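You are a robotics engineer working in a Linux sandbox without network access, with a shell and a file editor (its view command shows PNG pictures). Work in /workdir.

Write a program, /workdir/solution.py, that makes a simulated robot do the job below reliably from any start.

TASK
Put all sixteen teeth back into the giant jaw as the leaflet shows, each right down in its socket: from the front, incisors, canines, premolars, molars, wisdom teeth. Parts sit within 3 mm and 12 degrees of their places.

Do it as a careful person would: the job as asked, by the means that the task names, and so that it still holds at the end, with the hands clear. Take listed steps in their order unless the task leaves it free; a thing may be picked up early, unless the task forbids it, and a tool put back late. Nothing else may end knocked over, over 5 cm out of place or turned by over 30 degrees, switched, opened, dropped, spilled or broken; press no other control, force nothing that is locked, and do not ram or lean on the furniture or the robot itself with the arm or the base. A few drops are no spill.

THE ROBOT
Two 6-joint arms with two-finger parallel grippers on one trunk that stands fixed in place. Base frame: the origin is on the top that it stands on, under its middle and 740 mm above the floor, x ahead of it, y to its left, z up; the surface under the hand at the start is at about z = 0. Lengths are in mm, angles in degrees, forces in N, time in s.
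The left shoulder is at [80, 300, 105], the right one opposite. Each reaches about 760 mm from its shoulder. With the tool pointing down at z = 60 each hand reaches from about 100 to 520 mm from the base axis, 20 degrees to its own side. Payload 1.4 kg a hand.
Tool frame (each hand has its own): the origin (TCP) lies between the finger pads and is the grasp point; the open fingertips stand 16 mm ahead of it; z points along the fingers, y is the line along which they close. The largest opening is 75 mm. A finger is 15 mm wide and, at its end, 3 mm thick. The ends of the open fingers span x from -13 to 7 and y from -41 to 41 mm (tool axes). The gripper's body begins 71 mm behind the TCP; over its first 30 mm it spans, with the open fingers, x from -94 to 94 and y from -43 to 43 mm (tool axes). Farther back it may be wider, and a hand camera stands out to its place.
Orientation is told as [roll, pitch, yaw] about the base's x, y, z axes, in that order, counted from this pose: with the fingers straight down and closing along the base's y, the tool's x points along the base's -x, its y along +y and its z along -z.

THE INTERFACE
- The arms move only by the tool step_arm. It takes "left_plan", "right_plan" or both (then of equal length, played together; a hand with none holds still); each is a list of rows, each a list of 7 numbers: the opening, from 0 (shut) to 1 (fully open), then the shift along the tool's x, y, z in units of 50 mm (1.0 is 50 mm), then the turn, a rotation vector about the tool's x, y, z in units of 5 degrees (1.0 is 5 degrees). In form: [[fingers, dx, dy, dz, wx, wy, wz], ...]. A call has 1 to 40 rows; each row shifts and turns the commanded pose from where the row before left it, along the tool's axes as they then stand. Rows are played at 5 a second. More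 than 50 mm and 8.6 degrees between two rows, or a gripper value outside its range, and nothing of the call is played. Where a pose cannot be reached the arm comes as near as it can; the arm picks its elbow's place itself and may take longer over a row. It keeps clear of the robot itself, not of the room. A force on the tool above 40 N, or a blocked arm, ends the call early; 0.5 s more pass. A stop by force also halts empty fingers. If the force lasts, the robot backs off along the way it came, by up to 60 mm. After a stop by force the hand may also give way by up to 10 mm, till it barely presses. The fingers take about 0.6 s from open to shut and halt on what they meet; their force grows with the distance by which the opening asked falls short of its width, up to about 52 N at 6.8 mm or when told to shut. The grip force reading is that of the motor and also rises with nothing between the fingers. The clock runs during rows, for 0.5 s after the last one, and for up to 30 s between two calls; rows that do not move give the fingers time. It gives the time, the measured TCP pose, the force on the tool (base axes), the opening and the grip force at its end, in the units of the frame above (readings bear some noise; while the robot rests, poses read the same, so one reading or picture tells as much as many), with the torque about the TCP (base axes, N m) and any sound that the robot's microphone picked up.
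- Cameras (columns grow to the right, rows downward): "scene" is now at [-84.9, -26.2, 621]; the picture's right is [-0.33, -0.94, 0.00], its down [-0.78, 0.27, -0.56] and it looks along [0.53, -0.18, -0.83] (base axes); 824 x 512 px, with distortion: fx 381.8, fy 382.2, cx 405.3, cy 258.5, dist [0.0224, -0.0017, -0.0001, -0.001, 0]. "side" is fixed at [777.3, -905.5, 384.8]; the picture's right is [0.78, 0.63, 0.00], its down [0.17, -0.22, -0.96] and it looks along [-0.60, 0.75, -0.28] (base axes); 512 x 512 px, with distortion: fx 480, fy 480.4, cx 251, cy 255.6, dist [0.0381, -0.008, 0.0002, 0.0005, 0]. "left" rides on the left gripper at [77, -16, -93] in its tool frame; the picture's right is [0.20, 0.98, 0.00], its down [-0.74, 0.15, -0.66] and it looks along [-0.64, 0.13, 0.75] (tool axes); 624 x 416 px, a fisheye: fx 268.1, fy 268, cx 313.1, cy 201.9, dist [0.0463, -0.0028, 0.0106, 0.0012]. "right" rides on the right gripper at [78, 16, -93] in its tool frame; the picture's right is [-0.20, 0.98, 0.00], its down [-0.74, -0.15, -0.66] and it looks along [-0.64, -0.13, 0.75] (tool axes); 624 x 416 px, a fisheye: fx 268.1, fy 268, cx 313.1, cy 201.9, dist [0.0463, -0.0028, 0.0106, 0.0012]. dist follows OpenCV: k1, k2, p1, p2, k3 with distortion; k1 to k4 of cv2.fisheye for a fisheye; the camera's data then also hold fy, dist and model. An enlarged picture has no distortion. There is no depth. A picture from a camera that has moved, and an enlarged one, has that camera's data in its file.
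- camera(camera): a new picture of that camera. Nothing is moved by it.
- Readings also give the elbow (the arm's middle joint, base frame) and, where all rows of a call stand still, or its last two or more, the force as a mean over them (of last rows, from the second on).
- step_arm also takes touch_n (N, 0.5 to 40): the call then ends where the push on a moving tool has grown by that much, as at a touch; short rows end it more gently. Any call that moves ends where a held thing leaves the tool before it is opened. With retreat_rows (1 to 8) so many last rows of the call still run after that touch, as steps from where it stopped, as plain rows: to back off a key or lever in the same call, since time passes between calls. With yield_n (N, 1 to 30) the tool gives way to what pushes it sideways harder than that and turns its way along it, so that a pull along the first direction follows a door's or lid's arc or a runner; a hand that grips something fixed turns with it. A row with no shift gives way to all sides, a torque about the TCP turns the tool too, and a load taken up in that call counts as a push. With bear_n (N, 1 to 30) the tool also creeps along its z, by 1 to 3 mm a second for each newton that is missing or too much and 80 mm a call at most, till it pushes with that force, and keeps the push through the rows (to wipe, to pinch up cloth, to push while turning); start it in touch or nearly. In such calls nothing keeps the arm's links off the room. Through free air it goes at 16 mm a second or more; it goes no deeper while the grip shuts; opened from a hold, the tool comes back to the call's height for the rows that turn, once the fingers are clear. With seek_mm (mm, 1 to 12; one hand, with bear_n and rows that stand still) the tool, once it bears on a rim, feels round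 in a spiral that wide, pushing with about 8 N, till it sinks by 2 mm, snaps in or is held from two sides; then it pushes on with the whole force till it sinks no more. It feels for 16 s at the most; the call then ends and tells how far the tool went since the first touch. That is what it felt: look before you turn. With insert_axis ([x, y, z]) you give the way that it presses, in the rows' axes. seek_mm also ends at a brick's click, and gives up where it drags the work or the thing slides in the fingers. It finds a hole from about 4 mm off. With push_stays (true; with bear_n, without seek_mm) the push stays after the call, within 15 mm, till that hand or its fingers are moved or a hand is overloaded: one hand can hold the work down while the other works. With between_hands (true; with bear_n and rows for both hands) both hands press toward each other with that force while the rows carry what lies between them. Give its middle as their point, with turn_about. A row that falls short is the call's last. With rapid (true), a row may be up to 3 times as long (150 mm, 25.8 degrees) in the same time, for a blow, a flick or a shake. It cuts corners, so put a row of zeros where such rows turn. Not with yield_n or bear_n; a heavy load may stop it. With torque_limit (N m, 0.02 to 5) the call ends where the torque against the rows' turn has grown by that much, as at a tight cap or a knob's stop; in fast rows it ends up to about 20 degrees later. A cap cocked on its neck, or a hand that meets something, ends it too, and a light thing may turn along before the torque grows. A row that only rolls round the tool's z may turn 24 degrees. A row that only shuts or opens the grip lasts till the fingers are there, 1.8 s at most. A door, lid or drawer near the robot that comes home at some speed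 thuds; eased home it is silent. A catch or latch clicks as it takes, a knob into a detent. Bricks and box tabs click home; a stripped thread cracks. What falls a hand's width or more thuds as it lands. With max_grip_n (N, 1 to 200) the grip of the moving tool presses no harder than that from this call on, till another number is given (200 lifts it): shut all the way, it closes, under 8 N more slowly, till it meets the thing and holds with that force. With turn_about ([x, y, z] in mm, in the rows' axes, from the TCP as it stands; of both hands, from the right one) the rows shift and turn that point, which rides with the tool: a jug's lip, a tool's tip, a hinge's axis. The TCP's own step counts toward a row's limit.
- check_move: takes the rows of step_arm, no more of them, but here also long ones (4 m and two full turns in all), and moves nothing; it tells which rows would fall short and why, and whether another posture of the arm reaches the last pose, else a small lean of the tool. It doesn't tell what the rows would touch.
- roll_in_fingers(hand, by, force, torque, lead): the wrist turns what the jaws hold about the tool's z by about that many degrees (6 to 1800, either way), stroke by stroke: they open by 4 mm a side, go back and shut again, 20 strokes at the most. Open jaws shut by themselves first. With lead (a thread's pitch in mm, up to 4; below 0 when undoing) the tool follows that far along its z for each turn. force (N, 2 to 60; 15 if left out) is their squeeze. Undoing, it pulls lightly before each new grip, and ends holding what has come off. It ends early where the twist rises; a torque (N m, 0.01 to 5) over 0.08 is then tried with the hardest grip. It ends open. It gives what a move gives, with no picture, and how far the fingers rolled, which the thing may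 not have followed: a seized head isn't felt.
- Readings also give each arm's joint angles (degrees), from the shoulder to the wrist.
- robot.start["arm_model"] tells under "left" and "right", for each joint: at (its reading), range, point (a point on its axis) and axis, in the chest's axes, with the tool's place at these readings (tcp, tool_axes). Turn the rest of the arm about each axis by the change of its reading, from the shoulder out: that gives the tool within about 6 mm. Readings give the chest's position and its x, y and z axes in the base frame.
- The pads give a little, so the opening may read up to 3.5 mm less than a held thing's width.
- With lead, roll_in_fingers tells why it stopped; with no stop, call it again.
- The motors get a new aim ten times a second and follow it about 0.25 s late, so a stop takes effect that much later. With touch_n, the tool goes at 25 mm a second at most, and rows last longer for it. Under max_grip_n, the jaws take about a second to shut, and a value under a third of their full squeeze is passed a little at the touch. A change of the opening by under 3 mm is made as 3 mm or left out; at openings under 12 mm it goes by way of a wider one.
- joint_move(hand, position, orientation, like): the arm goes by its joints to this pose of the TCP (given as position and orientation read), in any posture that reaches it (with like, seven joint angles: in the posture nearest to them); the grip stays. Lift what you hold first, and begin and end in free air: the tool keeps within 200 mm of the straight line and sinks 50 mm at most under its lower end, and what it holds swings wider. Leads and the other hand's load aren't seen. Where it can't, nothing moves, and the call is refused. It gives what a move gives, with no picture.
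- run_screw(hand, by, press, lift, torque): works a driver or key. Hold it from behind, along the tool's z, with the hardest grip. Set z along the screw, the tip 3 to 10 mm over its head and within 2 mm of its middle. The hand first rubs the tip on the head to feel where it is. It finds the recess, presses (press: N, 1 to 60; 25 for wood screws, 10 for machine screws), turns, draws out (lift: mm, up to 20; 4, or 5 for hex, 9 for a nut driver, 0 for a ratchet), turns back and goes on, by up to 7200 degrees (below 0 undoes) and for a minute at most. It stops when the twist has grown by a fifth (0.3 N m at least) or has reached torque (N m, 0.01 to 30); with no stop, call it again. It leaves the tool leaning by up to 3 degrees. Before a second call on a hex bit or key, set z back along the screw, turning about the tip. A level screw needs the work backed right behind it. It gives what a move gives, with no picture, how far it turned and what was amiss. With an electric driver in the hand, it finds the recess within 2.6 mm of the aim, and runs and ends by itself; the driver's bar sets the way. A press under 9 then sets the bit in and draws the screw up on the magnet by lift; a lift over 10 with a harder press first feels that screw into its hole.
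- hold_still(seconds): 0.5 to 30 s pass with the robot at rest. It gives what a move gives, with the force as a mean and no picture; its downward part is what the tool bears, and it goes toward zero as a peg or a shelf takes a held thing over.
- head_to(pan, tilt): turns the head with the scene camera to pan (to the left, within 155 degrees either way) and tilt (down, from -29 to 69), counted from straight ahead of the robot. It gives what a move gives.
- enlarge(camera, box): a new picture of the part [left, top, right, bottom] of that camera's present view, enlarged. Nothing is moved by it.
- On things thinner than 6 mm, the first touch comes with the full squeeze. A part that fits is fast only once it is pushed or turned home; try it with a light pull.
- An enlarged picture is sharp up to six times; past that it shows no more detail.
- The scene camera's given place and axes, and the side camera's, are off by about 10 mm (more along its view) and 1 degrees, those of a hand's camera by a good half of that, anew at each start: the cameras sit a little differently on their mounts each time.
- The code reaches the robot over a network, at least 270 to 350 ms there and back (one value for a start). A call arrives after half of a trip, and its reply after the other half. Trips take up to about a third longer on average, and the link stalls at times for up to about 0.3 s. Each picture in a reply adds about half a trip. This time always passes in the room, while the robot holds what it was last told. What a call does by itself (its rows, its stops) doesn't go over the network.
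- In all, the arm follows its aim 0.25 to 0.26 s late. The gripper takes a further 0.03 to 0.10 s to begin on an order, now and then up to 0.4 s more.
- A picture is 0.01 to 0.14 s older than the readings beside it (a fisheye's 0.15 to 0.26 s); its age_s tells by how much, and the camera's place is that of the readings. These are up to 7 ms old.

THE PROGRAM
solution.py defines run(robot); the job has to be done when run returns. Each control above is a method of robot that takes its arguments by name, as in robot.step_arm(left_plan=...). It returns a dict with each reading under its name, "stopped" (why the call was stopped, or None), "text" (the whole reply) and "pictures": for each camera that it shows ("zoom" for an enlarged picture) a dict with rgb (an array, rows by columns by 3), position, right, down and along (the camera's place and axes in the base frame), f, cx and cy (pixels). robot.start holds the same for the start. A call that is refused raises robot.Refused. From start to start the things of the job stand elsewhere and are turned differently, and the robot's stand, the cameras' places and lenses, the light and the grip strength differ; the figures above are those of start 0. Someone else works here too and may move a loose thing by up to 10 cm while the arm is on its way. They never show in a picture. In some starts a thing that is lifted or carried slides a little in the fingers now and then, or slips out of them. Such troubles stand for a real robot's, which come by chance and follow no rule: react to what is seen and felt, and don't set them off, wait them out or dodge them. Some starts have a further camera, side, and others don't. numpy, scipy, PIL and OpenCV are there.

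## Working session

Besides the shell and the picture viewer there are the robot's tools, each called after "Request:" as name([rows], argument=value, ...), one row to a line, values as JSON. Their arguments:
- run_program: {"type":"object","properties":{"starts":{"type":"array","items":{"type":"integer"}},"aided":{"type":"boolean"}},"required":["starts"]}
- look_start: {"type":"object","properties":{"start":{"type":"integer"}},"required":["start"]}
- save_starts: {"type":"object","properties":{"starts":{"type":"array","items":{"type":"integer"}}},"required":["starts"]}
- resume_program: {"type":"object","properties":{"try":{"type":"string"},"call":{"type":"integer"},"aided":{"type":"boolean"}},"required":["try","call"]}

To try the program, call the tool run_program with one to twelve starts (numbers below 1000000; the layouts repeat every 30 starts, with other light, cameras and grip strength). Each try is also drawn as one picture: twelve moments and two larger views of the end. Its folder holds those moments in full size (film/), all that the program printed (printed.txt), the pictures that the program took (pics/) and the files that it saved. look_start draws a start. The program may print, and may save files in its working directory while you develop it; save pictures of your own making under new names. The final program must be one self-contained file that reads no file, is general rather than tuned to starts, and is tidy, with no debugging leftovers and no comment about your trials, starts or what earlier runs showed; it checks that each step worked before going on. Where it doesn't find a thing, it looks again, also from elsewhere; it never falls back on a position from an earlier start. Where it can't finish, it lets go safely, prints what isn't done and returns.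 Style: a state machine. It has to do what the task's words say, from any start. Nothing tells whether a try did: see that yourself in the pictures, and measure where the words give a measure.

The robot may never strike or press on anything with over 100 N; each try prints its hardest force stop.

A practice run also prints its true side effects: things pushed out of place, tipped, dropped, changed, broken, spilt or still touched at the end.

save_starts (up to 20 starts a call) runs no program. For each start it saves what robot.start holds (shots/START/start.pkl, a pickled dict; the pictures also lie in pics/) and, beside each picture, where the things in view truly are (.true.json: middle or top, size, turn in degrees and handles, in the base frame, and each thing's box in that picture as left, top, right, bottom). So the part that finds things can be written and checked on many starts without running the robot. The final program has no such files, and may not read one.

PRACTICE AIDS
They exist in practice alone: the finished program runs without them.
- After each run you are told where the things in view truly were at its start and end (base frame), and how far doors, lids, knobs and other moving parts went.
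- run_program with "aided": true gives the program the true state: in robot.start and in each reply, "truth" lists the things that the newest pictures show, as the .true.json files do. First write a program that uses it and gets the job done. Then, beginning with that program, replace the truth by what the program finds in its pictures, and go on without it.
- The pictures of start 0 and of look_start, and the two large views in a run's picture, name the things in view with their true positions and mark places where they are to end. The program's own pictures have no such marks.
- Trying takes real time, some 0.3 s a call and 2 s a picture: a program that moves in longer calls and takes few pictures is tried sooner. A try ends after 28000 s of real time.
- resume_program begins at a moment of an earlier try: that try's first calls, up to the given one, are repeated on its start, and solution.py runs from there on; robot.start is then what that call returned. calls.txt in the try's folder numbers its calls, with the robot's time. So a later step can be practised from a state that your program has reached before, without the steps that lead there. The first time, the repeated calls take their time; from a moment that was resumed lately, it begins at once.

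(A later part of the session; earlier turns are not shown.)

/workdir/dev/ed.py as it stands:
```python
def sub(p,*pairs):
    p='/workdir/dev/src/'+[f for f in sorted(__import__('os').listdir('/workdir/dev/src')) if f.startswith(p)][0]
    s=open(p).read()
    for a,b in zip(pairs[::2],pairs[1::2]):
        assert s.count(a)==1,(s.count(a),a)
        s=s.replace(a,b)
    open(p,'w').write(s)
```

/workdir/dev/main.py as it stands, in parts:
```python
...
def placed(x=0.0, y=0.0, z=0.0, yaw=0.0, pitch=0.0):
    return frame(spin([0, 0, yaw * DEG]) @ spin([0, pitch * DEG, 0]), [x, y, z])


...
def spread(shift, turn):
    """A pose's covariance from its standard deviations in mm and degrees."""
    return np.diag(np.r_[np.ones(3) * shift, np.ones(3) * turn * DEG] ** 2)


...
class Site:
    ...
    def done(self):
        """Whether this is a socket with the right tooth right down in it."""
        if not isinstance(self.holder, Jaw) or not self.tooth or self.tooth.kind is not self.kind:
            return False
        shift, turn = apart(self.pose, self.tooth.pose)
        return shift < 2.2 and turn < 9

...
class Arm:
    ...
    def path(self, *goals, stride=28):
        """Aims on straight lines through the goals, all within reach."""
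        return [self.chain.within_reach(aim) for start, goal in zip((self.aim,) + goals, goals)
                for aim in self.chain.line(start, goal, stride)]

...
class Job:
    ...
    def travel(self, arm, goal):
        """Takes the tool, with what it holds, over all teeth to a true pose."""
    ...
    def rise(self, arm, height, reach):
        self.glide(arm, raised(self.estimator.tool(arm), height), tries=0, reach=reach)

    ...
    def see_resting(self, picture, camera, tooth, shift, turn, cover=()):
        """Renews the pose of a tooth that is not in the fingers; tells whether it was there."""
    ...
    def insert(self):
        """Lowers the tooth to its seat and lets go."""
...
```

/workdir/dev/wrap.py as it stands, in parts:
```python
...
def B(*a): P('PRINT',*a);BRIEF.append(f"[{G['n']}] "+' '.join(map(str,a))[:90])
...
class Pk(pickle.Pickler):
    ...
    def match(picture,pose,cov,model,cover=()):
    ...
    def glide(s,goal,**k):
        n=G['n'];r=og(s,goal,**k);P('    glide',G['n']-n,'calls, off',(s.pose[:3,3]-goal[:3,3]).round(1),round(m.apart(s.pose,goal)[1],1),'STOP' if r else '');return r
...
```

```bash
cd /workdir/dev; cat src/c_vision.py src/d_things.py
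```

```text
# ------------------------------------------------------------------------------------------ vision

CHANNELS = {
    'white': lambda red, green, blue: np.minimum(np.minimum(red, green), blue),
    'plain': lambda red, green, blue: -np.maximum(red - np.maximum(green, blue), blue - red).clip(0),
    'tan': lambda red, green, blue: 1.5 * (np.minimum(red, green) - blue),
    'blue': lambda red, green, blue: 1.5 * (blue - red),
    'dark': lambda red, green, blue: -(red + green + blue) / 3,
}
# For each look, the channels that are higher inside the outline than outside, each with how much an
# edge the other way round counts. The first one serves for the coarse search.
LOOKS = {
    'crown': (('white', 0.0), ('plain', 0.0)),
    'shaded crown': (('white', 0.8), ('plain', 0.0)),
    'root': (('tan', 0.0),),
    'hole': (('dark', 0.3),),
    'rack': (('blue', 0.5),),
    'finger': (('dark', 0.3),),
}
CLEAR_EDGE = 0.08

Outline = namedtuple('Outline', 'points pixels normals part')
Match = namedtuple('Match', 'pose covariance support seen found')


def sample(image, pixels):
    pixels = np.asarray(pixels, np.float32)
    return cv2.remap(image, pixels[..., 0], pixels[..., 1], cv2.INTER_LINEAR, borderMode=cv2.BORDER_CONSTANT)


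def in_front(points, nearest=25.0):
    """The corners of what lies before the camera of a convex piece."""
    ahead = points[:, 2] > nearest
    front, back = points[ahead], points[~ahead]
    if len(front) * len(back) > 64:
        return front
    share = (front[:, None, 2:] - nearest) / (front[:, None, 2:] - back[:, 2:])
    return np.vstack([front, (front[:, None] + share * (back - front[:, None])).reshape(-1, 3)])


class Picture:
    """An enlarged, hence undistorted, picture."""

    def __init__(self, data):
        self.rgb = cv2.GaussianBlur(data['rgb'].astype(np.float32), (0, 0), 0.8)
        self.shape = self.rgb.shape[:2]
        self.focal, self.centre = data['f'], np.array([data['cx'], data['cy']]) - 0.5
        axes = np.array([data['right'], data['down'], data['along']], float).T
        self.pose = frame(Rotation.from_matrix(axes).as_matrix(), data['position'])
        self.light = cv2.GaussianBlur(self.rgb.mean(axis=2), (0, 0), 4) + 15
        self.channels = {name: channel(*cv2.split(self.rgb)) for name, channel in CHANNELS.items()}

    def project(self, points):
        return self.focal * points[..., :2] / np.maximum(points[..., 2:], 1) + self.centre

    def on_plane(self, pixels, height, camera):
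        flat = (np.asarray(pixels, float) - self.centre) / self.focal
        rays = np.concatenate([flat, np.ones_like(flat[..., :1])], axis=-1) @ camera[:3, :3].T
        return camera[:3, 3] + rays * (height - camera[2, 3]) / np.minimum(rays[..., 2:], -1e-3)

    def motion(self, pose, points):
        """How the points' pixels move with each of the six freedoms of the thing at this pose."""
        seen = apply(pose, points)
        local = np.concatenate([np.broadcast_to(np.eye(3), (len(points), 3, 3)),
                                np.cross(np.eye(3), points[:, None])], axis=1) @ pose[:3, :3].T
        depth = seen[:, None, 2:]
        return self.focal * (local[..., :2] - seen[:, None, :2] * local[..., 2:] / depth) / depth

    def paint(self, pose, parts):
        """The number of the part that shows at each pixel; the parts are listed from back to front."""
        labels, hulls = np.full(self.shape, -1, np.int16), {}
        for number, part in enumerate(parts):
            points = in_front(apply(pose, part.points))
            if len(points) > 2:
                points = points[cv2.convexHull(self.project(points).astype(np.float32), returnPoints=False)[:, 0]]
                cv2.fillConvexPoly(labels, np.round(self.project(points) * 8).astype(np.int32), number, shift=3)
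                hulls[number] = points
        return labels, hulls

    def trace(self, pose, parts, spacing=4.0):
        """Points along the parts' outlines, as far as these should show."""
        labels, hulls = self.paint(pose, parts)
        pieces = [(np.zeros((0, 3)), np.zeros((0, 2)), np.zeros(0, int))]
        for number, corners in hulls.items():
            if parts[number].look:
                following = np.roll(corners, -1, axis=0)
                sides = self.project(following) - self.project(corners)
                lengths = np.linalg.norm(sides, axis=1) + 1e-9
                ends = np.cumsum(lengths)
                along = np.arange(spacing / 2, ends[-1], spacing)
                side = np.searchsorted(ends, along)
                rest = ((ends[side] - along) / lengths[side])[:, None]
                first, second = rest / corners[side, 2:], (1 - rest) / following[side, 2:]
                points = (first * corners[side] + second * following[side]) / (first + second)
                normals = sides[side, ::-1] * [1, -1] / lengths[side, None]
                pieces.append((points, normals, np.full(len(side), number)))
        points, normals, part = (np.concatenate(column) for column in zip(*pieces))
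        pixels = self.project(points)
        keep = ((pixels > 6) & (pixels < np.array(self.shape[::-1]) - 7)).all(axis=1)
        points, pixels, normals, part = points[keep], pixels[keep], normals[keep], part[keep]
        inner, outer = (labels[tuple(np.round(pixels + step * normals).astype(int).T[::-1])] for step in (-2.5, 4))
        looks = np.array([str(part.look) for part in parts] + [''])
        keep = (inner == part) & (outer < part) & (looks[outer] != looks[part]) & (looks[outer] != 'None')
        return Outline(apply(inverse(pose), points[keep]), pixels[keep], normals[keep], part[keep])

    def edges(self, outline, parts, reach):
        """For each outline point: the way along its normal to the best edge, and how clear that is."""
        steps = np.arange(-reach - 2, reach + 2.01, 0.5)
        across = outline.normals[:, None, ::-1] * [1, -1]
        lines = outline.pixels[:, None] + steps[:, None] * outline.normals[:, None]
        lines = np.clip(lines, 1, np.array(self.shape[::-1]) - 2)
        slopes = np.zeros((len(lines), len(steps) - 4))
        looks = np.array([str(part.look) for part in parts])[outline.part]
        for look in set(looks):
            mine = looks == look
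            for name, reverse in LOOKS[look]:
                profile = sum(sample(self.channels[name], lines[mine] + k * across[mine]) for k in (-1, 0, 1)) / 3
                slope = profile[:, :-4] - profile[:, 4:]
                slopes[mine] = np.hypot(slopes[mine], np.maximum(slope, -reverse * slope))
        slopes /= sample(self.light, outline.pixels[:, None])
        before, peak, after = slopes[:, :-2], slopes[:, 1:-1], slopes[:, 2:]
        steps, rows = steps[3:-3], np.arange(len(lines))
        merit = np.where((peak >= before) & (peak > after), np.sqrt(peak), 0) * np.exp(-0.7 * (steps / reach) ** 2)
        best = merit.argmax(axis=1)
        before, peak, after = before[rows, best], peak[rows, best], after[rows, best]
        offsets = steps[best] + 0.25 * (before - after) / np.minimum(before - 2 * peak + after, -1e-9)
        clear = np.clip(1.25 * peak / CLEAR_EDGE - 0.25, 0, 1) * (merit[rows, best] > 0)
        return np.where(clear > 0, offsets, 0), clear

    def whiteness(self, pose, points, cover):
        """How much of the area of a convex piece is neither coloured nor dark."""
        mine = self.paint(np.eye(4), [Part(apply(pose, points), None, 0), *cover])[0] == 0
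        mine = cv2.erode(mine.astype(np.uint8), np.ones((7, 7))) > 0
        light = self.light[mine]
        white = (-self.channels['plain'][mine] < 0.25 * light) & (light > 0.4 * np.median(self.light))
        return white.sum() / max(white.size, 1)

    def flow(self, name, blur):
        """The way in which a channel falls, at half size and at most of unit length."""
        channel = cv2.GaussianBlur(cv2.pyrDown(self.channels[name]), (0, 0), blur / 2)
        slope = -np.dstack(np.gradient(channel)[::-1]) * blur / cv2.pyrDown(self.light)[..., None]
        return slope / np.sqrt((slope ** 2).sum(axis=2, keepdims=True) + CLEAR_EDGE ** 2)


def guess_poses(picture, pose, covariance, parts, cover, count=4):
    """A coarse search: the few changes of the pose that lay the outlines best onto the picture's edges."""
    outline = picture.trace(pose, parts, spacing=9)
    if len(outline.part) < 8:
        return []
    motion = picture.motion(pose, outline.points)
    root = np.linalg.cholesky(covariance)
    along = np.einsum('nij,nj->ni', motion, outline.normals) @ root
    gains, ways = np.linalg.eigh(along.T @ along / len(along))
    gains, ways = np.sqrt(np.maximum(gains, 1e-9)), root @ ways
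    if gains[-1] < 1.5:
        return []
    free = (picture.paint(np.eye(4), cover)[0] < 0)[::2, ::2, None]
    looks = np.array([str(part.look) for part in parts])[outline.part]
    random = np.random.default_rng(0)
    seeds, scatter, draws = np.zeros((1, 6)), np.full(6, 1.25), 8000
    for blur in np.geomspace(np.clip(gains[-1] / 5, 2, 8), 2, 4):
        tried = np.repeat(seeds, draws // len(seeds), axis=0)
        tried = np.vstack([seeds, tried + random.standard_normal(tried.shape) * scatter])
        score = -0.002 * len(looks) * (tried ** 2).sum(axis=1)
        for look in set(looks):
            mine, (name, reverse) = looks == look, LOOKS[look][0]
            shifts = (tried @ ways.T) @ motion[mine].transpose(1, 0, 2).reshape(6, -1)
            flow = sample(picture.flow(name, blur) * free, (outline.pixels[mine] + shifts.reshape(len(tried), -1, 2)) / 2)
            agreement = np.einsum('tnk,nk->tn', flow, outline.normals[mine].astype(np.float32))
            score += (np.maximum(agreement, -reverse * agreement) ** 2).sum(axis=1)
        seeds = []
        while len(seeds) < (3 * count if draws > 3000 else count) and score.max() > -np.inf:
            seeds.append(tried[score.argmax()])
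            score[np.linalg.norm((tried - seeds[-1]) * gains, axis=1) < 1.5 * blur] = -np.inf
        seeds, scatter, draws = np.array(seeds), np.minimum(0.6, 0.5 * blur / gains), 3000
    return list(seeds @ ways.T)


def refine(picture, pose, covariance, model, cover, change, reaches=(7, 5, 3, 2, 2)):
    """Draws the model's outlines onto the nearest edges, weighed against the expected pose."""
    prior = information = np.linalg.inv(covariance)
    for reach in reaches:
        now = pose @ twist(change)
        parts = model(now)
        outline = picture.trace(now, parts + moved(inverse(now), cover))
        if len(outline.part) < 8:
            return Match(pose, covariance, 0.0, np.zeros(len(parts)), np.zeros(len(parts)))
        offsets, clear = picture.edges(outline, parts, reach)
        slopes = np.einsum('nij,nj->ni', picture.motion(now, outline.points), outline.normals)
        seen = np.bincount(outline.part, minlength=len(parts))
        slack = np.array([part.slack for part in parts])[outline.part]
        slack = np.hypot(slack * picture.focal / apply(now, outline.points)[:, 2], 0.3)
        trust = clear / slack ** 2 * np.minimum(6 / seen[outline.part], 0.25)
        width, step = np.maximum(reach / 2.5, 1.5 * slack), np.zeros(6)
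        for _ in range(4):
            weights = trust / (1 + ((offsets - slopes @ step) / width) ** 2)
            information = prior + slopes.T @ (slopes * weights[:, None])
            step = np.linalg.solve(information, slopes.T @ (weights * offsets) - prior @ change)
        change = untwist(twist(change) @ twist(step))
    agreeing = clear * np.exp(-0.5 * ((offsets - slopes @ step) / width) ** 2)
    return Match(pose @ twist(change), np.linalg.inv(information), agreeing.mean(), seen,
                 np.bincount(outline.part, agreeing, len(parts)))


def match(picture, pose, covariance, model, cover=()):
    """Finds a thing near its expected pose in the camera's frame.

    model(pose) lists the thing's parts from back to front; cover lists, in the camera's frame,
    what stands before it.
    """
    cover = covers(cover)
    changes = [np.zeros(6)] + guess_poses(picture, pose, covariance, model(pose), cover)
    prior = np.linalg.inv(covariance)

    def merit(found):
        change = untwist(inverse(pose) @ found.pose)
        return found.found.sum() / (found.seen.sum() + 20) - 0.002 * change @ prior @ change

    return max((refine(picture, pose, covariance, model, cover, change) for change in changes), key=merit)


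# ------------------------------------------------------------------------------------------ things


def in_base(thing):
    return thing.holder.pose @ thing.pose


class Tooth:
    """A tooth, with its pose counted from a holder. It is in a site, or loose on or near the holder."""

    def __init__(self, kind):
        self.kind = kind
        self.holder = self.pose = self.site = None

    def lift(self):
        if self.site:
            self.site.tooth = self.site = None
        elif self.holder and self in self.holder.loose:
            self.holder.loose.remove(self)

    def put(self, site, pose):
        self.lift()
        self.holder, self.pose, self.site, site.tooth = site.holder, pose, site, self

    def come_to_rest(self, holders, camera, view):
        """Takes the pose at which a camera sees it: in the site that its root points into, else on what is under it."""
        pose = camera @ view
        tip = apply(pose, [0, 0, -ROOT])
        holder = nearest(holders, tip)
        for site in holder.sites:
            inside = apply(inverse(in_base(site)), tip)
            if not site.tooth and inside[2] < -3 and np.linalg.norm(inside[:2]) < 13:
                return self.put(site, inverse(holder.pose) @ pose)
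        relief, ray = Relief(holders), camera[:3, :3] @ view[:3, 3] / np.linalg.norm(view[:3, 3])
        poses = (placed(*ray * shift) @ pose for shift in sorted(np.arange(-10, 10, 0.5), key=abs))
        pose = next((pose for pose in poses if abs(relief.gap(apply(pose, self.kind.points))) < 0.5), pose)
        self.holder, self.pose = holder, inverse(holder.pose) @ pose
        holder.loose.append(self)

    def standing(self):
        return self.site is not None and tilt(self.pose) < 8

    def seated(self):
        return self.site is not None and self.site.done()

    def parts(self, view):
        parts = [Part(self.kind.root, 'root', 0.15), Part(self.kind.crown, 'shaded crown', 0.15)]
        return parts if inverse(view)[2, 3] > 0 else parts[::-1]

    def slabs(self):
        rings = self.kind.rings
        pieces = [np.vstack(pair) for pair in zip(rings, rings[1:])] + ([] if self.site else [self.kind.root])
        return [apply(self.pose, piece) for piece in pieces]


class Site:
    """A socket of the jaw or a hole of a rack."""

    def __init__(self, holder, pose, kind):
        self.holder, self.pose, self.kind = holder, pose, kind
        self.tooth = None

    def suits(self, kind):
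        """Whether a tooth of this kind stands upright here."""
        play = np.subtract((self.kind or kind).hole, kind.hole)
        return play.min() >= 0 and play.max() < 2.4

    def done(self):
        """Whether this is a socket with the right tooth right down in it."""
        if not isinstance(self.holder, Jaw) or not self.tooth or self.tooth.kind is not self.kind:
            return False
        shift, turn = apart(self.pose, self.tooth.pose)
        return shift < 2.2 and turn < 9

    def seats(self, kind, grip):
        """The poses at which a tooth so gripped may be let go, each with a cost.

        A tooth that is held from the side may go in aslant, since it rights itself as it slides down.
        """
        if tilt(grip) > 148:
            return [(0.0, self.pose)]
        middle, towards_hand = placed(z=-ROOT / 2), np.cross(UP, grip[:3, 2])
        return [(slant / 12 + 3 * isinstance(self.holder, Jaw), self.pose @ placed(yaw=flip) @ middle
                 @ twist(np.r_[0, 0, 0, towards_hand / np.linalg.norm(towards_hand) * slant * DEG]) @ inverse(middle))
                for slant in (0, 9, 18) for flip in (0, 180)]


class Bed:
    """A place on the bare table for a tooth to lie in, so that it can be gripped anew."""

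    def __init__(self, holder, spot, kind):
        self.holder, self.spot = holder, spot
        self.pose = self.resting(kind, placed(pitch=kind.lying) @ placed(yaw=90))

    def resting(self, kind, attitude):
        return raised(self.spot @ attitude, -apply(attitude, kind.points)[:, 2].min())

    def seats(self, kind, grip):
        """The tooth lies as flat as the hand's lean allows."""
        lean, turn = 180 - tilt(grip), np.arctan2(grip[1, 2], grip[0, 2]) / DEG
        return [(0.0, self.resting(kind, placed(pitch=np.clip(kind.lying, lean - 30, lean + 30)) @ placed(yaw=-turn)))]


class Holder:
    """The jaw or a rack. Its estimated pose is kept up to date by the Estimator."""

    HEIGHT = TOP = PLAY = 0.0

    def __init__(self, pose):
        self.pose = self.surveyed = pose
        self.sites, self.loose = [], []

    def teeth(self):
        return [site.tooth for site in self.sites if site.tooth] + self.loose

    def free_sites(self):
        return [site for site in self.sites if site.kind and not site.tooth]

    def body(self):
        return []

    def parts(self, view, without=None):
        """All that a camera should see of it, from back to front."""
        eye = inverse(view)[:3, 3]
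        parts = self.body() + [Part(apply(site.pose, ring(self.TOP, *np.add(site.kind.hole, self.PLAY), 4.2)), 'hole', 0.15)
                               for site in self.free_sites()]
        for tooth in sorted(self.teeth(), key=lambda tooth: -np.linalg.norm((tooth.pose[:3, 3] - eye)[:2])):
            sure = tooth.site and tooth is not without
            parts += moved(tooth.pose, [Part(tooth.kind.crown, 'crown', 0.3)] if sure else covers(tooth.parts(view @ tooth.pose)))
        return parts


class Jaw(Holder):
    HEIGHT = GUM_HEIGHT

    def __init__(self, pose):
        super().__init__(pose)
        self.sites = [Site(self, placed(x, side * y, 0, -90 - side * turn), kind)
                      for kind, x, y, turn in ARCH for side in (-1, 1)]

    def gum(self):
        return [apply(site.pose, box(*((-half, half) for half in site.kind.size / 2 + 8), [0])) for site in self.sites]

    def slabs(self):
        """The jaw, and behind it the space that is left to the leaflet, as a slope made of steps."""
        return [*self.gum(), PLATE, TONGUE,
                *(box((102 + 0.36 * z, 400), (-420, 520), [z + 9.5 - GUM_HEIGHT]) for z in range(0, 300, 8))]


class Rack(Holder):
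    HEIGHT, TOP, PLAY = RACK_HEIGHT, -0.4, 0.47

    def __init__(self, pose):
        super().__init__(pose)
        self.sites = [Site(self, placed(x, y, 0, -90), None) for x, y in RACK_HOLES]

    def slabs(self):
        return [box(*((-half, half) for half in RACK_HALF), [0])]

    def body(self):
        return [Part(box(*((-half, half) for half in RACK_HALF), (-RACK_HEIGHT - 0.5, self.TOP)), 'rack', 0.4)]


def nearest(holders, point):
    return min(holders, key=lambda holder: np.linalg.norm(holder.pose[:2, 3] - point[:2]))


class Relief:
    """How high things stand at each square millimetre round the holders, in each one's own frame."""

    HALF = 550

    def __init__(self, holders, without=None):
        self.maps = {}
        for holder in holders:
            slabs = [slab - 1.5 * UP for slab in holder.slabs()]
            slabs += [slab for tooth in holder.teeth() if tooth is not without for slab in tooth.slabs()]
            self.maps[holder] = np.full((2 * self.HALF + 1,) * 2, -np.inf, np.float32)
            for points in sorted(slabs, key=lambda points: points[:, 2].max()):
                hull = cv2.convexHull(np.round(points[:, :2] + self.HALF).astype(np.int32))
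                cv2.fillConvexPoly(self.maps[holder], hull, float(points[:, 2].max()))

    def gaps(self, points):
        """The points' heights over what lies under them, the table included."""
        floor = nearest(self.maps, points[points[:, 2].argmin()])
        gaps = apply(inverse(floor.pose), points)[:, 2] + floor.HEIGHT
        for holder, heights in self.maps.items():
            local = apply(inverse(holder.pose), points)
            cells = np.clip(np.round(local[:, :2]).astype(int) + self.HALF, 0, 2 * self.HALF)
            gaps = np.minimum(gaps, local[:, 2] - heights[cells[:, 1], cells[:, 0]])
        return gaps

    def gap(self, points):
        return self.gaps(points).min()
```

```bash
cd /workdir/dev; cat src/f_survey.py; cat build.py
```

```text
# ------------------------------------------------------------------------------------------ survey

WORK_AREA = np.array([[60, -680], [520, 420]])
# How far a held tooth may have slid (mm), turned between the pads and against them, and by what it
# may have rolled about its own axis (degrees).
HELD_PLAYS = ((0.3, 0.7, 0.4, None), (1, 3, 1.8, None), (3, 9, 4, None), (6, 22, 4, None))
ROLLED_PLAYS = tuple((3, 12, 8, roll) for roll in (0, 45, 90, 135))
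MAP_CORNER, MAP_SIZE, MAP_CELL = np.array([40.0, -760.0]), (290, 640), 2.0


def plan_view(picture, height):
    """The picture laid onto a level plane, with its colour cast taken out."""
    cells = np.dstack(np.meshgrid(*map(np.arange, MAP_SIZE)))
    points = np.dstack([MAP_CORNER + MAP_CELL * cells, np.full(cells.shape[:2], height)])
    rgb = sample(picture.rgb, picture.project(apply(inverse(picture.pose), points)))
    return rgb / np.median(rgb[rgb.any(axis=2)], axis=0) + 0.05


def likely_places(mask, pieces, height, turns, count):
    """The poses at which a shape made of convex pieces covers the mask best."""
    places = []
    for yaw in turns:
        shape = np.zeros((181, 181), np.float32)
        for points in pieces:
            corners = apply(placed(yaw=yaw), points)[:, :2] / MAP_CELL + 90
            cv2.fillConvexPoly(shape, cv2.convexHull(np.round(corners).astype(np.int32)), 1.0)
        around = cv2.dilate(shape, np.ones((25, 25))) - cv2.dilate(shape, np.ones((7, 7)))
        score = cv2.filter2D(mask.astype(np.float32), -1, shape / shape.sum() - around / around.sum(),
                             borderType=cv2.BORDER_CONSTANT)
        for _ in range(count):
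            _, best, _, cell = cv2.minMaxLoc(score)
            places.append((best, placed(*(MAP_CORNER + MAP_CELL * np.array(cell)), height, yaw)))
            cv2.circle(score, cell, 50, -1.0, -1)
    chosen = []
    for best, pose in sorted(places, key=lambda place: -place[0]):
        if best > 0.25 and all(apart(pose, other)[0] > 130 for other in chosen):
            chosen.append(pose)
    return chosen[:count]


def jaw_places(picture):
    red, green, blue = np.moveaxis(plan_view(picture, GUM_HEIGHT - 10), 2, 0)
    return likely_places((red > 1.35 * green) & (red > 1.2 * blue) & (blue > 0.8 * green), Jaw(np.eye(4)).gum(), GUM_HEIGHT,
                         range(-180, 180, 6), 3)


def rack_places(picture):
    red, green, blue = np.moveaxis(plan_view(picture, RACK_HEIGHT / 2), 2, 0)
    return likely_places((blue > 1.3 * red) & (green > 1.1 * red), Rack(np.eye(4)).slabs(), RACK_HEIGHT,
                         range(-90, 90, 6), 4)


def view_box(picture, points):
    """The part of a picture to enlarge so that it shows these points."""
    pixels = picture.project(apply(inverse(picture.pose), points))
    size = np.array(picture.shape[::-1])
    low = np.clip(pixels.min(axis=0), 0, size - 20)
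    return np.r_[low, np.clip(pixels.max(axis=0), low + 20, size)].astype(int).tolist()


def fit_holder(picture, holder, guess, shift=8, turn=4):
    """Finds a holder in a picture of the head camera: the match, and the pose at its known height."""
    found = match(picture, inverse(picture.pose) @ guess, spread(shift, np.array([1.2, 1.2, turn])), holder.parts)
    middle = picture.on_plane(picture.project(found.pose[:3, 3]), holder.HEIGHT, picture.pose)
    return found, placed(*middle, heading(picture.pose @ found.pose))


def fit_crown(picture, view, kind, shift, turn, cover=()):
    crown = [Part(kind.crown, 'shaded crown', 0.15)]
    return match(picture, view, spread(shift, turn), lambda pose: crown, cover)


def fit_held(picture, tool, tooth, held, plays, behind, cover):
    """Finds a tooth between the fingers, giving it more and more play; tool is the tool's pose in the camera's frame."""
    best = None
    for shift, turn, skew, roll in plays:
        pose = held @ placed(yaw=roll or 0)
        covariance = carried(spread(np.array([shift, 0.4, shift]), np.array([skew, turn, skew])), placed(z=-PADS) @ pose)
        if roll is not None:
            covariance += spread(0, np.array([0, 0, 18]))
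        found = match(picture, tool @ pose, covariance, lambda view: moved(inverse(view) @ tool, behind) + tooth.parts(view), cover)
        if not best or found.support > best.support + (0.08 if roll is None else 0.01):
            best = found
        if best.support > 0.85 and roll is None:
            break
    return best


def survey_jaw(picture, guess):
    found, pose = fit_holder(picture, Jaw(guess), guess)
    return Jaw(pose) if found.support > 0.5 else None


def survey_rack(picture, guess):
    """The rack near this pose, with the kind of tooth in each hole, if there is one."""
    rack = Rack(guess)
    found, pose = fit_holder(picture, rack, guess)
    if found.support < 0.4:
        return None
    for shift in (2.5, 1.0):
        for site in rack.sites:
            fits = [fit_crown(picture, found.pose @ site.pose, kind, shift, 1.0).support for kind in KINDS]
            site.kind = KINDS[np.argmax(fits)] if max(fits) > 0.5 else None
            site.tooth = None
            if site.kind:
                Tooth(site.kind).put(site, site.pose)
        found, pose = fit_holder(picture, rack, pose, 6, 1.5)
    rack.pose = rack.surveyed = pose
    return rack if len(rack.teeth()) > 1 else None


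def root_patches(picture, camera, relief, cover=()):
    """The root-coloured patches of a picture, the largest first: each one's place in the base frame and its mask."""
    pale = np.ptp(picture.rgb, axis=2) < 0.3 * picture.light
    red, green, blue = cv2.split(picture.rgb / np.median(picture.rgb[pale], axis=0))
    tan = (np.minimum(red, green) - blue > 0.22 * green + 0.02) & (red > green) & (red < 1.5 * green)
    tan &= picture.paint(np.eye(4), cover)[0] < 0
    count, labels, sizes, middles = cv2.connectedComponentsWithStats(
        cv2.morphologyEx(tan.astype(np.uint8), cv2.MORPH_OPEN, np.ones((3, 3))))
    patches, heights = [], np.arange(90, 0, -1.0)
    for number in sorted(range(1, count), key=lambda number: -sizes[number, cv2.CC_STAT_AREA]):
        ray = np.array([picture.on_plane(middles[number], height, camera) for height in heights])
        gaps = relief.gaps(ray)
        spot = ray[np.argmax(gaps < 8)]
        area = sizes[number, cv2.CC_STAT_AREA] * (np.linalg.norm(spot - camera[:3, 3]) / picture.focal) ** 2
        if gaps[0] > 8 and 30 < area < 1200 and np.all((WORK_AREA[0] < spot[:2]) & (spot[:2] < WORK_AREA[1])):
            patches.append((spot, labels == number))
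    return patches


def fit_loose(picture, camera, tooth, spot, patch, cover=()):
    """Finds the pose of a tooth, in the camera's frame, from the patch that its root makes; and how well it fits."""
    def fit(view, shift, turn):
        middle = placed(z=-5)
        found = match(picture, view, carried(spread(shift, turn), inverse(middle)), tooth.parts, cover)
        parts = tooth.parts(found.pose)
        labels = picture.paint(np.eye(4), moved(found.pose, parts) + list(cover))[0]
        root = labels == [part.look for part in parts].index('root')
        overlap = 2 * (root & patch).sum() / (root.sum() + patch.sum())
        return found.support * overlap * min(1.0, found.seen.sum() / 25), found.pose

    attitudes = [(yaw, 80, roll) for yaw in range(0, 360, 45) for roll in (0, 90)]
    attitudes += [(yaw, 30, yaw // 4) for yaw in range(0, 360, 60)] + [(yaw, 180, 0) for yaw in (0, 60, 120)]
    fits = [fit(inverse(camera) @ placed(*spot, yaw, slant) @ placed(z=ROOT / 2, yaw=roll), 4, 17) for yaw, slant, roll in attitudes]
    for rolls in ((0, 45, 90, 135), (0,)):
        fits.sort(key=lambda pair: -pair[0])
        fits = fits[:1] + [fit(view @ placed(yaw=roll), 2, np.array([6, 6, 15])) for _, view in fits[:2] for roll in rolls]
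    return max(fits, key=lambda pair: pair[0])


import glob
open('/workdir/dev/main.py','w').write(''.join(open(f).read() for f in sorted(glob.glob('/workdir/dev/src/*.py'))).rstrip()+'\n')
```

```bash
cd /workdir/runs; for r in 020_start3 020_start5; do echo $r; grep -B4 -E "look_for .* True .* site" $r/log.txt | cut -c1-170; done; echo; cat 016_start*/log.txt 020_start*/log.txt | grep whiteness | awk '{print $NF}' | sort -n | uniq -c | tr '\n' ';'
```

```text
020_start3
[ 485  900.1]    see_resting: sup 0.44 n 70 d [ 2.79 -1.14 -2.7   8.01 -1.81 -0.53] sd [ 2.7  2.7  3.   8.   8.  16. ] -> [0.5 0.6 1.9 3.7 3.7 3.6] 0.1s
[ 485  900.1]    see_resting: sup 0.52 n 32 d [ 0.12 -0.14 -0.67  1.26  0.74 -6.05] sd [ 2.7  2.7  3.   8.   8.  16. ] -> [1.4 1.  2.9 5.2 6.3 3.1] 0.1s
[ 485  900.1]    whiteness 0.0
[ 485  900.1]    see_resting: sup 0.52 n 46 d [-3.77 -6.05  3.85 -4.36 -1.46  6.74] sd [ 2.7  2.7  3.   8.   8.  16. ] -> [1.5 0.8 1.4 3.5 3.5 4.5] 0.1s
[ 485  900.1]   look_for premolar [390. -20.   0.] 0 True [344.2  86.9  35.9] tilt 5 site TRUE premo [340.0, 62.0, 59.0] yaw -91.0 tilt 0 foot 34.0
020_start5
[ 899 1668.6]    locate: sup 0.85 n 602 d [-0.11  0.06 -0.27  0.09 -0.03  0.07] sd [1.  1.  0.9 0.3 0.3 0.3] -> [0.  0.1 0.1 0.1 0.1 0. ] 0.3s
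[ 899 1668.6]    see_resting: sup 0.27 n 30 d [ 0.34 -0.4   2.07  0.26  1.01  1.17] sd [0.7 0.7 3.  2.  2.  4. ] -> [0.6 0.6 0.7 1.9 1.8 3.4] 0.1s
[ 899 1668.6]    see_resting: sup 0.50 n 21 d [ -0.31  -4.63  -1.04  -0.01 -16.21  -9.14] sd [ 2.7  2.7  3.   8.   8.  16. ] -> [2.6 0.8 0.6 3.1 1.9 9. ] 0.1s
[ 899 1668.6]    whiteness 0.85
[ 899 1668.6]   look_for wisdom tooth [ 298. -165.   47.] 45 True [288.4  21.7  30. ] tilt 16 site TRUE molar [309.0, -81.0, 45.0] yaw -160.0 tilt 0 foot 21.0
--
[1006 1932.1]    locate: sup 0.85 n 592 d [-0.22  0.3  -0.3   0.08 -0.01  0.07] sd [1.  1.  0.9 0.3 0.3 0.3] -> [0.  0.1 0.1 0.1 0.1 0. ] 0.3s
[1006 1932.1]    see_resting: sup 0.31 n 29 d [-0.58  0.93 -9.27 -0.27 -0.83  0.8 ] sd [0.7 0.7 3.  2.  2.  4. ] -> [0.5 0.5 0.5 1.8 1.8 3.1] 0.1s
[1006 1932.1]    see_resting: sup 0.45 n 24 d [ -0.63   0.27  -1.04  -1.3  -16.12   9.13] sd [ 2.7  2.7  3.   8.   8.  16. ] -> [ 2.5  1.1  0.6  2.9  2.  12.5] 0.1s
[1006 1932.1]    whiteness 0.89
[1006 1932.1]   look_for wisdom tooth [ 298. -165.   46.] 45 True [293.3  21.4  29.8] tilt 16 site TRUE molar [309.0, -81.0, 45.0] yaw -160.0 tilt 0 foot 21.0

     14 0.0;      5 0.01;      5 0.03;      1 0.04;      1 0.05;      1 0.14;      1 0.15;      1 0.2;      1 0.25;      1 0.39;      1 0.4;      1 0.41;      1 0.71;      1 0.74;      2 0.75;      2 0.78;      1 0.79;      1 0.85;      1 0.89;      1 0.94;
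```

```bash
cd /workdir/runs; for r in 01[5-9]_start*; do [ -f $r/log.txt ] && grep -B2 -E "look_for .* True .* site" $r/log.txt | grep -E "see_resting|look_for|whiteness" | cut -c1-130 | sed "s/^/$r /" ; done | tail -50
```

```text
017_start1 [ 261  578.2]    see_resting: sup 0.97 n 41 d [-0.04 -0.16  0.5  -0.08  0.26 -0.46] sd [0.7 0.7 3.  2.  2.  4. ] -> [0.3 0.5 1.1 0
017_start1 [ 261  578.2]   look_for incisor [343.  90.  35.] 0 True [343.   90.6  36.4] tilt 0 site TRUE incis [353.0, 84.0, 34.0] yaw -90.0 
019_start0 [ 468  890.8]    see_resting: sup 0.96 n 50 d [-0.3  -0.08 -0.83 -0.23  0.28 -3.86] sd [0.7 0.7 3.  2.  2.  4. ] -> [0.3 0.4 0.9 1
019_start0 [ 468  890.8]   look_for premolar [289. 196. 115.] 0 True [287.1 198.1  33.6] tilt 0 site TRUE premo [286.0, 196.0, 32.0] yaw -96.
```

```bash
cd /workdir/dev; cat > /tmp/e1.py <<'EOF'
from ed import sub
sub('h', '''    def see_resting(self, picture, camera, tooth, shift, turn, cover=()):
        """Renews the pose of a tooth that is not in the fingers; tells whether it was there."""
''', '''    def see_resting(self, picture, camera, tooth, shift, turn, cover=(), least=0.45):
        """Renews the pose of a tooth that is not in the fingers; tells whether it was there.

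        A loose tooth that cannot show from this side counts as being where it was last seen.
        """
''',
'''            found = match(picture, view, spread(2.5, np.array([4, 4, 10])), tooth.parts, cover)
        if found.support < 0.45 or''', '''            found = match(picture, view, spread(2.5, np.array([4, 4, 10])), tooth.parts, cover)
            if found.seen.sum() < 15:
                return True
        if found.support < least or''',
'''(slant, slant, 2 * slant), cover):''', '''(slant, slant, 2 * slant), cover, 0.65):''')
EOF
PYTHONPATH=/workdir/dev python /tmp/e1.py; python build.py; cat x_drop.py; cat devsol.py; sed -n 80,140p wrap.py
```

```text
import sys; sys.path.insert(0,'/workdir/dev')
import wrap, numpy as np, os
def hook(m):
    seed=int(os.getcwd().split('start')[-1]);rng=np.random.default_rng(seed)
    oc=m.Job.carry;seen=set()
    def carry(s):
        k=s.jaw.sites.index(s.socket)
        if k in seen or (k+seed)%4: return oc(s)
        seen.add(k);arm=s.hop.arm
        goal=s.over_seat(m.ROOT+25+m.HEADROOM);start=s.estimator.tool(arm)
        start=m.raised(start,goal[2,3]-start[2,3]);share=rng.uniform(0,1)
        s.travel(arm,arm.chain.between(start,goal,share))
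        w=s.carried_pose()[:3,3]
        arm.set_fingers(arm.width+10,rows=5);arm.set_fingers(0,rows=6)
        wrap.P('DROPPED',s.tooth.kind.name,round(share,2),w.round())
        raise m.Trouble('dropped')
    carry.__name__='carry';m.Job.carry=carry;m.MOST_TROUBLES=16
def run(robot): wrap.run(robot,hook)
import sys; sys.path.insert(0,'/workdir/dev')
import wrap
def hook(m): m.MOST_TROUBLES=4
def run(robot): wrap.run(robot,hook)
    for n in names:
        def mk(n,f):
            def g(s):
                G['job']=s;snap(s,n);t=time.process_time();r=f(s);x=''
                if n=='survey':
                    x=str([(h.pose[:3,3].round(1).tolist(),round(m.heading(h.pose),1),[t.kind.name[:3] for t in h.teeth()]) for h in [s.jaw]+s.racks])
                elif n=='register': x=str([(h.pose[:3,3].round(1).tolist(),round(m.heading(h.pose),1)) for h in [s.jaw]+s.racks])+str([(s.estimator.state[s.estimator.slots[a]][:6]/m.DEG).round(1) for a in s.arms])
                elif n=='choose' and s.hop and not s.hop.site: x=f'RAKE {s.hop.arm.name} {s.hop.seat[:3,3].round()}'
                elif n in('choose','replan') and s.hop:
                    x=f"=========== {s.tooth.kind.name} {m.in_base(s.tooth)[:3,3].round()} -> {type(s.hop.site).__name__} {m.in_base(s.hop.site)[:3,3].round()} slant {m.tilt(s.hop.seat):.0f} {s.hop.arm.name} turn {m.heading(s.hop.grip):.0f} lean {180-m.tilt(s.hop.grip):.0f}"
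                elif n in('grasp','align') and s.held is not None and s.hop:
                    w=s.estimator.tool(s.hop.arm)@s.held
                    x=f"held vs plan {dd(m.untwist(s.hop.grip@s.held))} w {s.hop.arm.width} "+truth_near(w[:3,3])
                    if n=='align':x+=f" off {dd(m.untwist(m.inverse(s.seat())@w))}"
                elif n=='check' and s.tooth and s.tooth.site:
                    x=f"seat {dd(m.untwist(m.inverse(s.tooth.site.pose)@s.tooth.pose))} "+truth_near(m.in_base(s.tooth)[:3,3])
                P(n,'->',getattr(r,'__name__',r),f'{time.process_time()-t:.1f}s',x);return r
            g.__name__=n;return g
        setattr(m.Job,n,mk(n,getattr(m.Job,n)))
VERB=True
def run(robot,hook=None):
    install();t=time.time()
    try:
        if hook:hook(m)
        m.run(Tap(robot))
    except Exception: traceback.print_exc(file=OUT);BRIEF.append(traceback.format_exc()[-300:])
    finally:
        pickle.dump(LOG,open('log.pkl','wb'));P('END real',round(time.time()-t));print(*BRIEF[:5],f'{len(BRIEF)} notes; real {time.time()-t:.0f}s',sep='\n')
```

```bash
cd /workdir/dev; cat > x_push.py <<'EOF'
import sys; sys.path.insert(0,'/workdir/dev')
import wrap, numpy as np, os
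def hook(m):
    seed=int(os.getcwd().split('start')[-1])
    oa=m.Job.approach;done=set()
    # count of seated teeth -> (arm index, start xy, z, end xy)
    plans={0:{2:(0,(268,-300),20,(268,-385)), 5:(1,(235,112),18,(268,112))},
           1:{1:(1,(268,-20),20,(268,75)), 4:(0,(235,-432),18,(262,-432)), 9:(0,(262,-290),30,(262,-225))},
           2:{3:(0,(235,-380),18,(290,-380)), 6:(0,(185,-160),30,(218,-160))}}[seed%3]
    def approach(s):
        n=sum(site.done() for site in s.jaw.sites)
        if n in plans and n not in done:
            done.add(n);i,a,z,b=plans[n];arm=s.arms[i];arm.opening=0.0
            yaw=0 if abs(a[1]-b[1])<1 else 0
            P=lambda p,z:m.placed(p[0],p[1],z+16,yaw)@m.DOWNWARD
            s.travel(arm,P(a,80))
            s.glide(arm,P(a,z),tries=0,reach=30,touch_n=14)
            s.glide(arm,P(b,z),tries=0,reach=15)
            s.glide(arm,P(np.add(b,np.sign(np.subtract(a,b))*8),z),tries=0,reach=15)
            s.rise(arm,70,40)
            wrap.B('PUSHED',n,a,b)
        return oa(s)
    approach.__name__='approach';m.Job.approach=approach;m.MOST_TROUBLES=16
def run(robot): wrap.run(robot,hook)
EOF
cp x_push.py ../solution.py
```

```text
(no output)
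```

Request:
run_program(starts=[0,1,2], aided=true)

```text
start 0: the program ran to its end; ended at 1103 s after 620 calls; force stops 0; side effects: none; picture: runs/021_start0/film.png
truly, at the start (base frame, mm): premolar tooth middle [287.0, 196.0, 32.0], turned -90.0 degrees; incisor tooth middle [287.0, 140.0, 34.0], turned -90.0 degrees; molar tooth middle [287.0, 84.0, 31.0], turned -90.0 degrees; canine tooth middle [287.0, 28.0, 37.0], turned -90.0 degrees; molar tooth middle [353.0, 196.0, 31.0], turned -90.0 degrees; wisdom tooth middle [353.0, 140.0, 30.0], turned -90.0 degrees; incisor tooth middle [353.0, 84.0, 34.0], turned -90.0 degrees; premolar tooth middle [353.0, 28.0, 32.0], turned -90.0 degrees; incisor tooth middle [287.0, -348.0, 34.0], turned -90.0 degrees; molar tooth middle [287.0, -404.0, 31.0], turned -90.0 degrees; premolar tooth middle [287.0, -460.0, 32.0], turned -90.0 degrees; incisor tooth middle [287.0, -516.0, 34.0], turned -90.0 degrees; wisdom tooth middle [353.0, -348.0, 30.0], turned -90.0 degrees; premolar tooth middle [353.0, -404.0, 32.0], turned -90.0 degrees; canine tooth middle [353.0, -460.0, 37.0], turned -90.0 degrees; molar tooth middle [353.0, -516.0, 31.0], turned -90.0 degrees
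truly, at the end (base frame, mm): premolar tooth middle [280.0, -92.0, 46.0], turned -159.0 degrees; incisor tooth middle [222.0, -150.0, 48.0], turned -97.0 degrees; molar tooth middle [308.0, -82.0, 45.0], turned -163.0 degrees; canine tooth middle [240.0, -114.0, 51.0], turned -137.0 degrees; molar tooth middle [343.0, -73.0, 45.0], turned -167.0 degrees; wisdom tooth middle [376.0, -67.0, 44.0], turned -170.0 degrees; incisor tooth middle [228.0, -131.0, 48.0], turned -114.0 degrees; premolar tooth middle [259.0, -102.0, 46.0], turned -152.0 degrees; incisor tooth middle [223.0, -170.0, 48.0], turned -83.0 degrees; molar tooth middle [308.0, -239.0, 45.0], turned -16.0 degrees; premolar tooth middle [258.0, -219.0, 46.0], turned -28.0 degrees; incisor tooth middle [228.0, -189.0, 48.0], turned -66.0 degrees; wisdom tooth middle [376.0, -254.0, 44.0], turned -6.0 degrees; premolar tooth middle [280.0, -229.0, 46.0], turned -22.0 degrees; canine tooth middle [240.0, -205.0, 51.0], turned -44.0 degrees; molar tooth middle [343.0, -248.0, 45.0], turned -11.0 degrees
[105] PUSHED 2 (268, -300) (268, -385)
[210] PUSHED 5 (235, 112) (268, 112)
[620] All sixteen teeth sit in the jaw.
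3 notes; real 906s

start 1: the program ran to its end; ended at 1111 s after 617 calls; force stops 0; side effects: none; picture: runs/021_start1/film.png
truly, at the start (base frame, mm): premolar tooth middle [287.0, 196.0, 32.0], turned -90.0 degrees; incisor tooth middle [287.0, 140.0, 34.0], turned -90.0 degrees; molar tooth middle [287.0, 84.0, 31.0], turned -90.0 degrees; canine tooth middle [287.0, 28.0, 37.0], turned -90.0 degrees; molar tooth middle [353.0, 196.0, 31.0], turned -90.0 degrees; wisdom tooth middle [353.0, 140.0, 30.0], turned -90.0 degrees; incisor tooth middle [353.0, 84.0, 34.0], turned -90.0 degrees; premolar tooth middle [353.0, 28.0, 32.0], turned -90.0 degrees; incisor tooth middle [287.0, -348.0, 34.0], turned -90.0 degrees; molar tooth middle [287.0, -404.0, 31.0], turned -90.0 degrees; premolar tooth middle [287.0, -460.0, 32.0], turned -90.0 degrees; incisor tooth middle [287.0, -516.0, 34.0], turned -90.0 degrees; wisdom tooth middle [353.0, -348.0, 30.0], turned -90.0 degrees; premolar tooth middle [353.0, -404.0, 32.0], turned -90.0 degrees; canine tooth middle [353.0, -460.0, 37.0], turned -90.0 degrees; molar tooth middle [353.0, -516.0, 31.0], turned -90.0 degrees
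truly, at the end (base frame, mm): premolar tooth middle [280.0, -92.0, 46.0], turned -158.0 degrees; incisor tooth middle [228.0, -131.0, 48.0], turned -114.0 degrees; molar tooth middle [308.0, -82.0, 45.0], turned -159.0 degrees; canine tooth middle [240.0, -115.0, 51.0], turned -137.0 degrees; molar tooth middle [343.0, -73.0, 45.0], turned -168.0 degrees; wisdom tooth middle [375.0, -67.0, 44.0], turned -168.0 degrees; incisor tooth middle [223.0, -150.0, 48.0], turned -97.0 degrees; premolar tooth middle [259.0, -101.0, 46.0], turned -152.0 degrees; incisor tooth middle [223.0, -170.0, 48.0], turned -83.0 degrees; molar tooth middle [309.0, -238.0, 45.0], turned -17.0 degrees; premolar tooth middle [259.0, -219.0, 46.0], turned -28.0 degrees; incisor tooth middle [228.0, -188.0, 48.0], turned -67.0 degrees; wisdom tooth middle [376.0, -254.0, 44.0], turned -7.0 degrees; premolar tooth middle [280.0, -228.0, 46.0], turned -22.0 degrees; canine tooth middle [240.0, -206.0, 51.0], turned -43.0 degrees; molar tooth middle [343.0, -248.0, 45.0], turned -12.0 degrees
[78] PUSHED 1 (268, -20) (268, 75)
[187] PUSHED 4 (235, -432) (262, -432)
[355] PUSHED 9 (262, -290) (262, -225)
[617] All sixteen teeth sit in the jaw.
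4 notes; real 939s

start 2: the program ran to its end; ended at 1054 s after 613 calls; force stops 0; side effects: none; picture: runs/021_start2/film.png
truly, at the start (base frame, mm): premolar tooth middle [287.0, 196.0, 32.0], turned -90.0 degrees; incisor tooth middle [287.0, 140.0, 34.0], turned -90.0 degrees; molar tooth middle [287.0, 84.0, 31.0], turned -90.0 degrees; canine tooth middle [287.0, 28.0, 37.0], turned -90.0 degrees; molar tooth middle [353.0, 196.0, 31.0], turned -90.0 degrees; wisdom tooth middle [353.0, 140.0, 30.0], turned -90.0 degrees; incisor tooth middle [353.0, 84.0, 34.0], turned -90.0 degrees; premolar tooth middle [353.0, 28.0, 32.0], turned -90.0 degrees; incisor tooth middle [287.0, -348.0, 34.0], turned -90.0 degrees; molar tooth middle [287.0, -404.0, 31.0], turned -90.0 degrees; premolar tooth middle [287.0, -460.0, 32.0], turned -90.0 degrees; incisor tooth middle [287.0, -516.0, 34.0], turned -90.0 degrees; wisdom tooth middle [353.0, -348.0, 30.0], turned -90.0 degrees; premolar tooth middle [353.0, -404.0, 32.0], turned -90.0 degrees; canine tooth middle [353.0, -460.0, 37.0], turned -90.0 degrees; molar tooth middle [353.0, -516.0, 31.0], turned -90.0 degrees
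truly, at the end (base frame, mm): premolar tooth middle [281.0, -91.0, 46.0], turned -158.0 degrees; incisor tooth middle [223.0, -150.0, 48.0], turned -93.0 degrees; molar tooth middle [308.0, -82.0, 45.0], turned -162.0 degrees; canine tooth middle [240.0, -115.0, 51.0], turned -137.0 degrees; molar tooth middle [343.0, -72.0, 45.0], turned -170.0 degrees; wisdom tooth middle [376.0, -67.0, 44.0], turned -171.0 degrees; incisor tooth middle [227.0, -131.0, 48.0], turned -114.0 degrees; premolar tooth middle [259.0, -102.0, 46.0], turned -153.0 degrees; incisor tooth middle [223.0, -169.0, 48.0], turned -87.0 degrees; molar tooth middle [309.0, -239.0, 45.0], turned -17.0 degrees; premolar tooth middle [258.0, -219.0, 46.0], turned -28.0 degrees; incisor tooth middle [227.0, -189.0, 48.0], turned -66.0 degrees; wisdom tooth middle [376.0, -254.0, 44.0], turned -6.0 degrees; premolar tooth middle [281.0, -229.0, 46.0], turned -22.0 degrees; canine tooth middle [240.0, -206.0, 51.0], turned -43.0 degrees; molar tooth middle [342.0, -248.0, 45.0], turned -11.0 degrees
[129] PUSHED 3 (235, -380) (290, -380)
[240] PUSHED 6 (185, -160) (218, -160)
[590] Trouble: the wisdom tooth did not go in
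[613] All sixteen teeth sit in the jaw.
4 notes; real 896s
```

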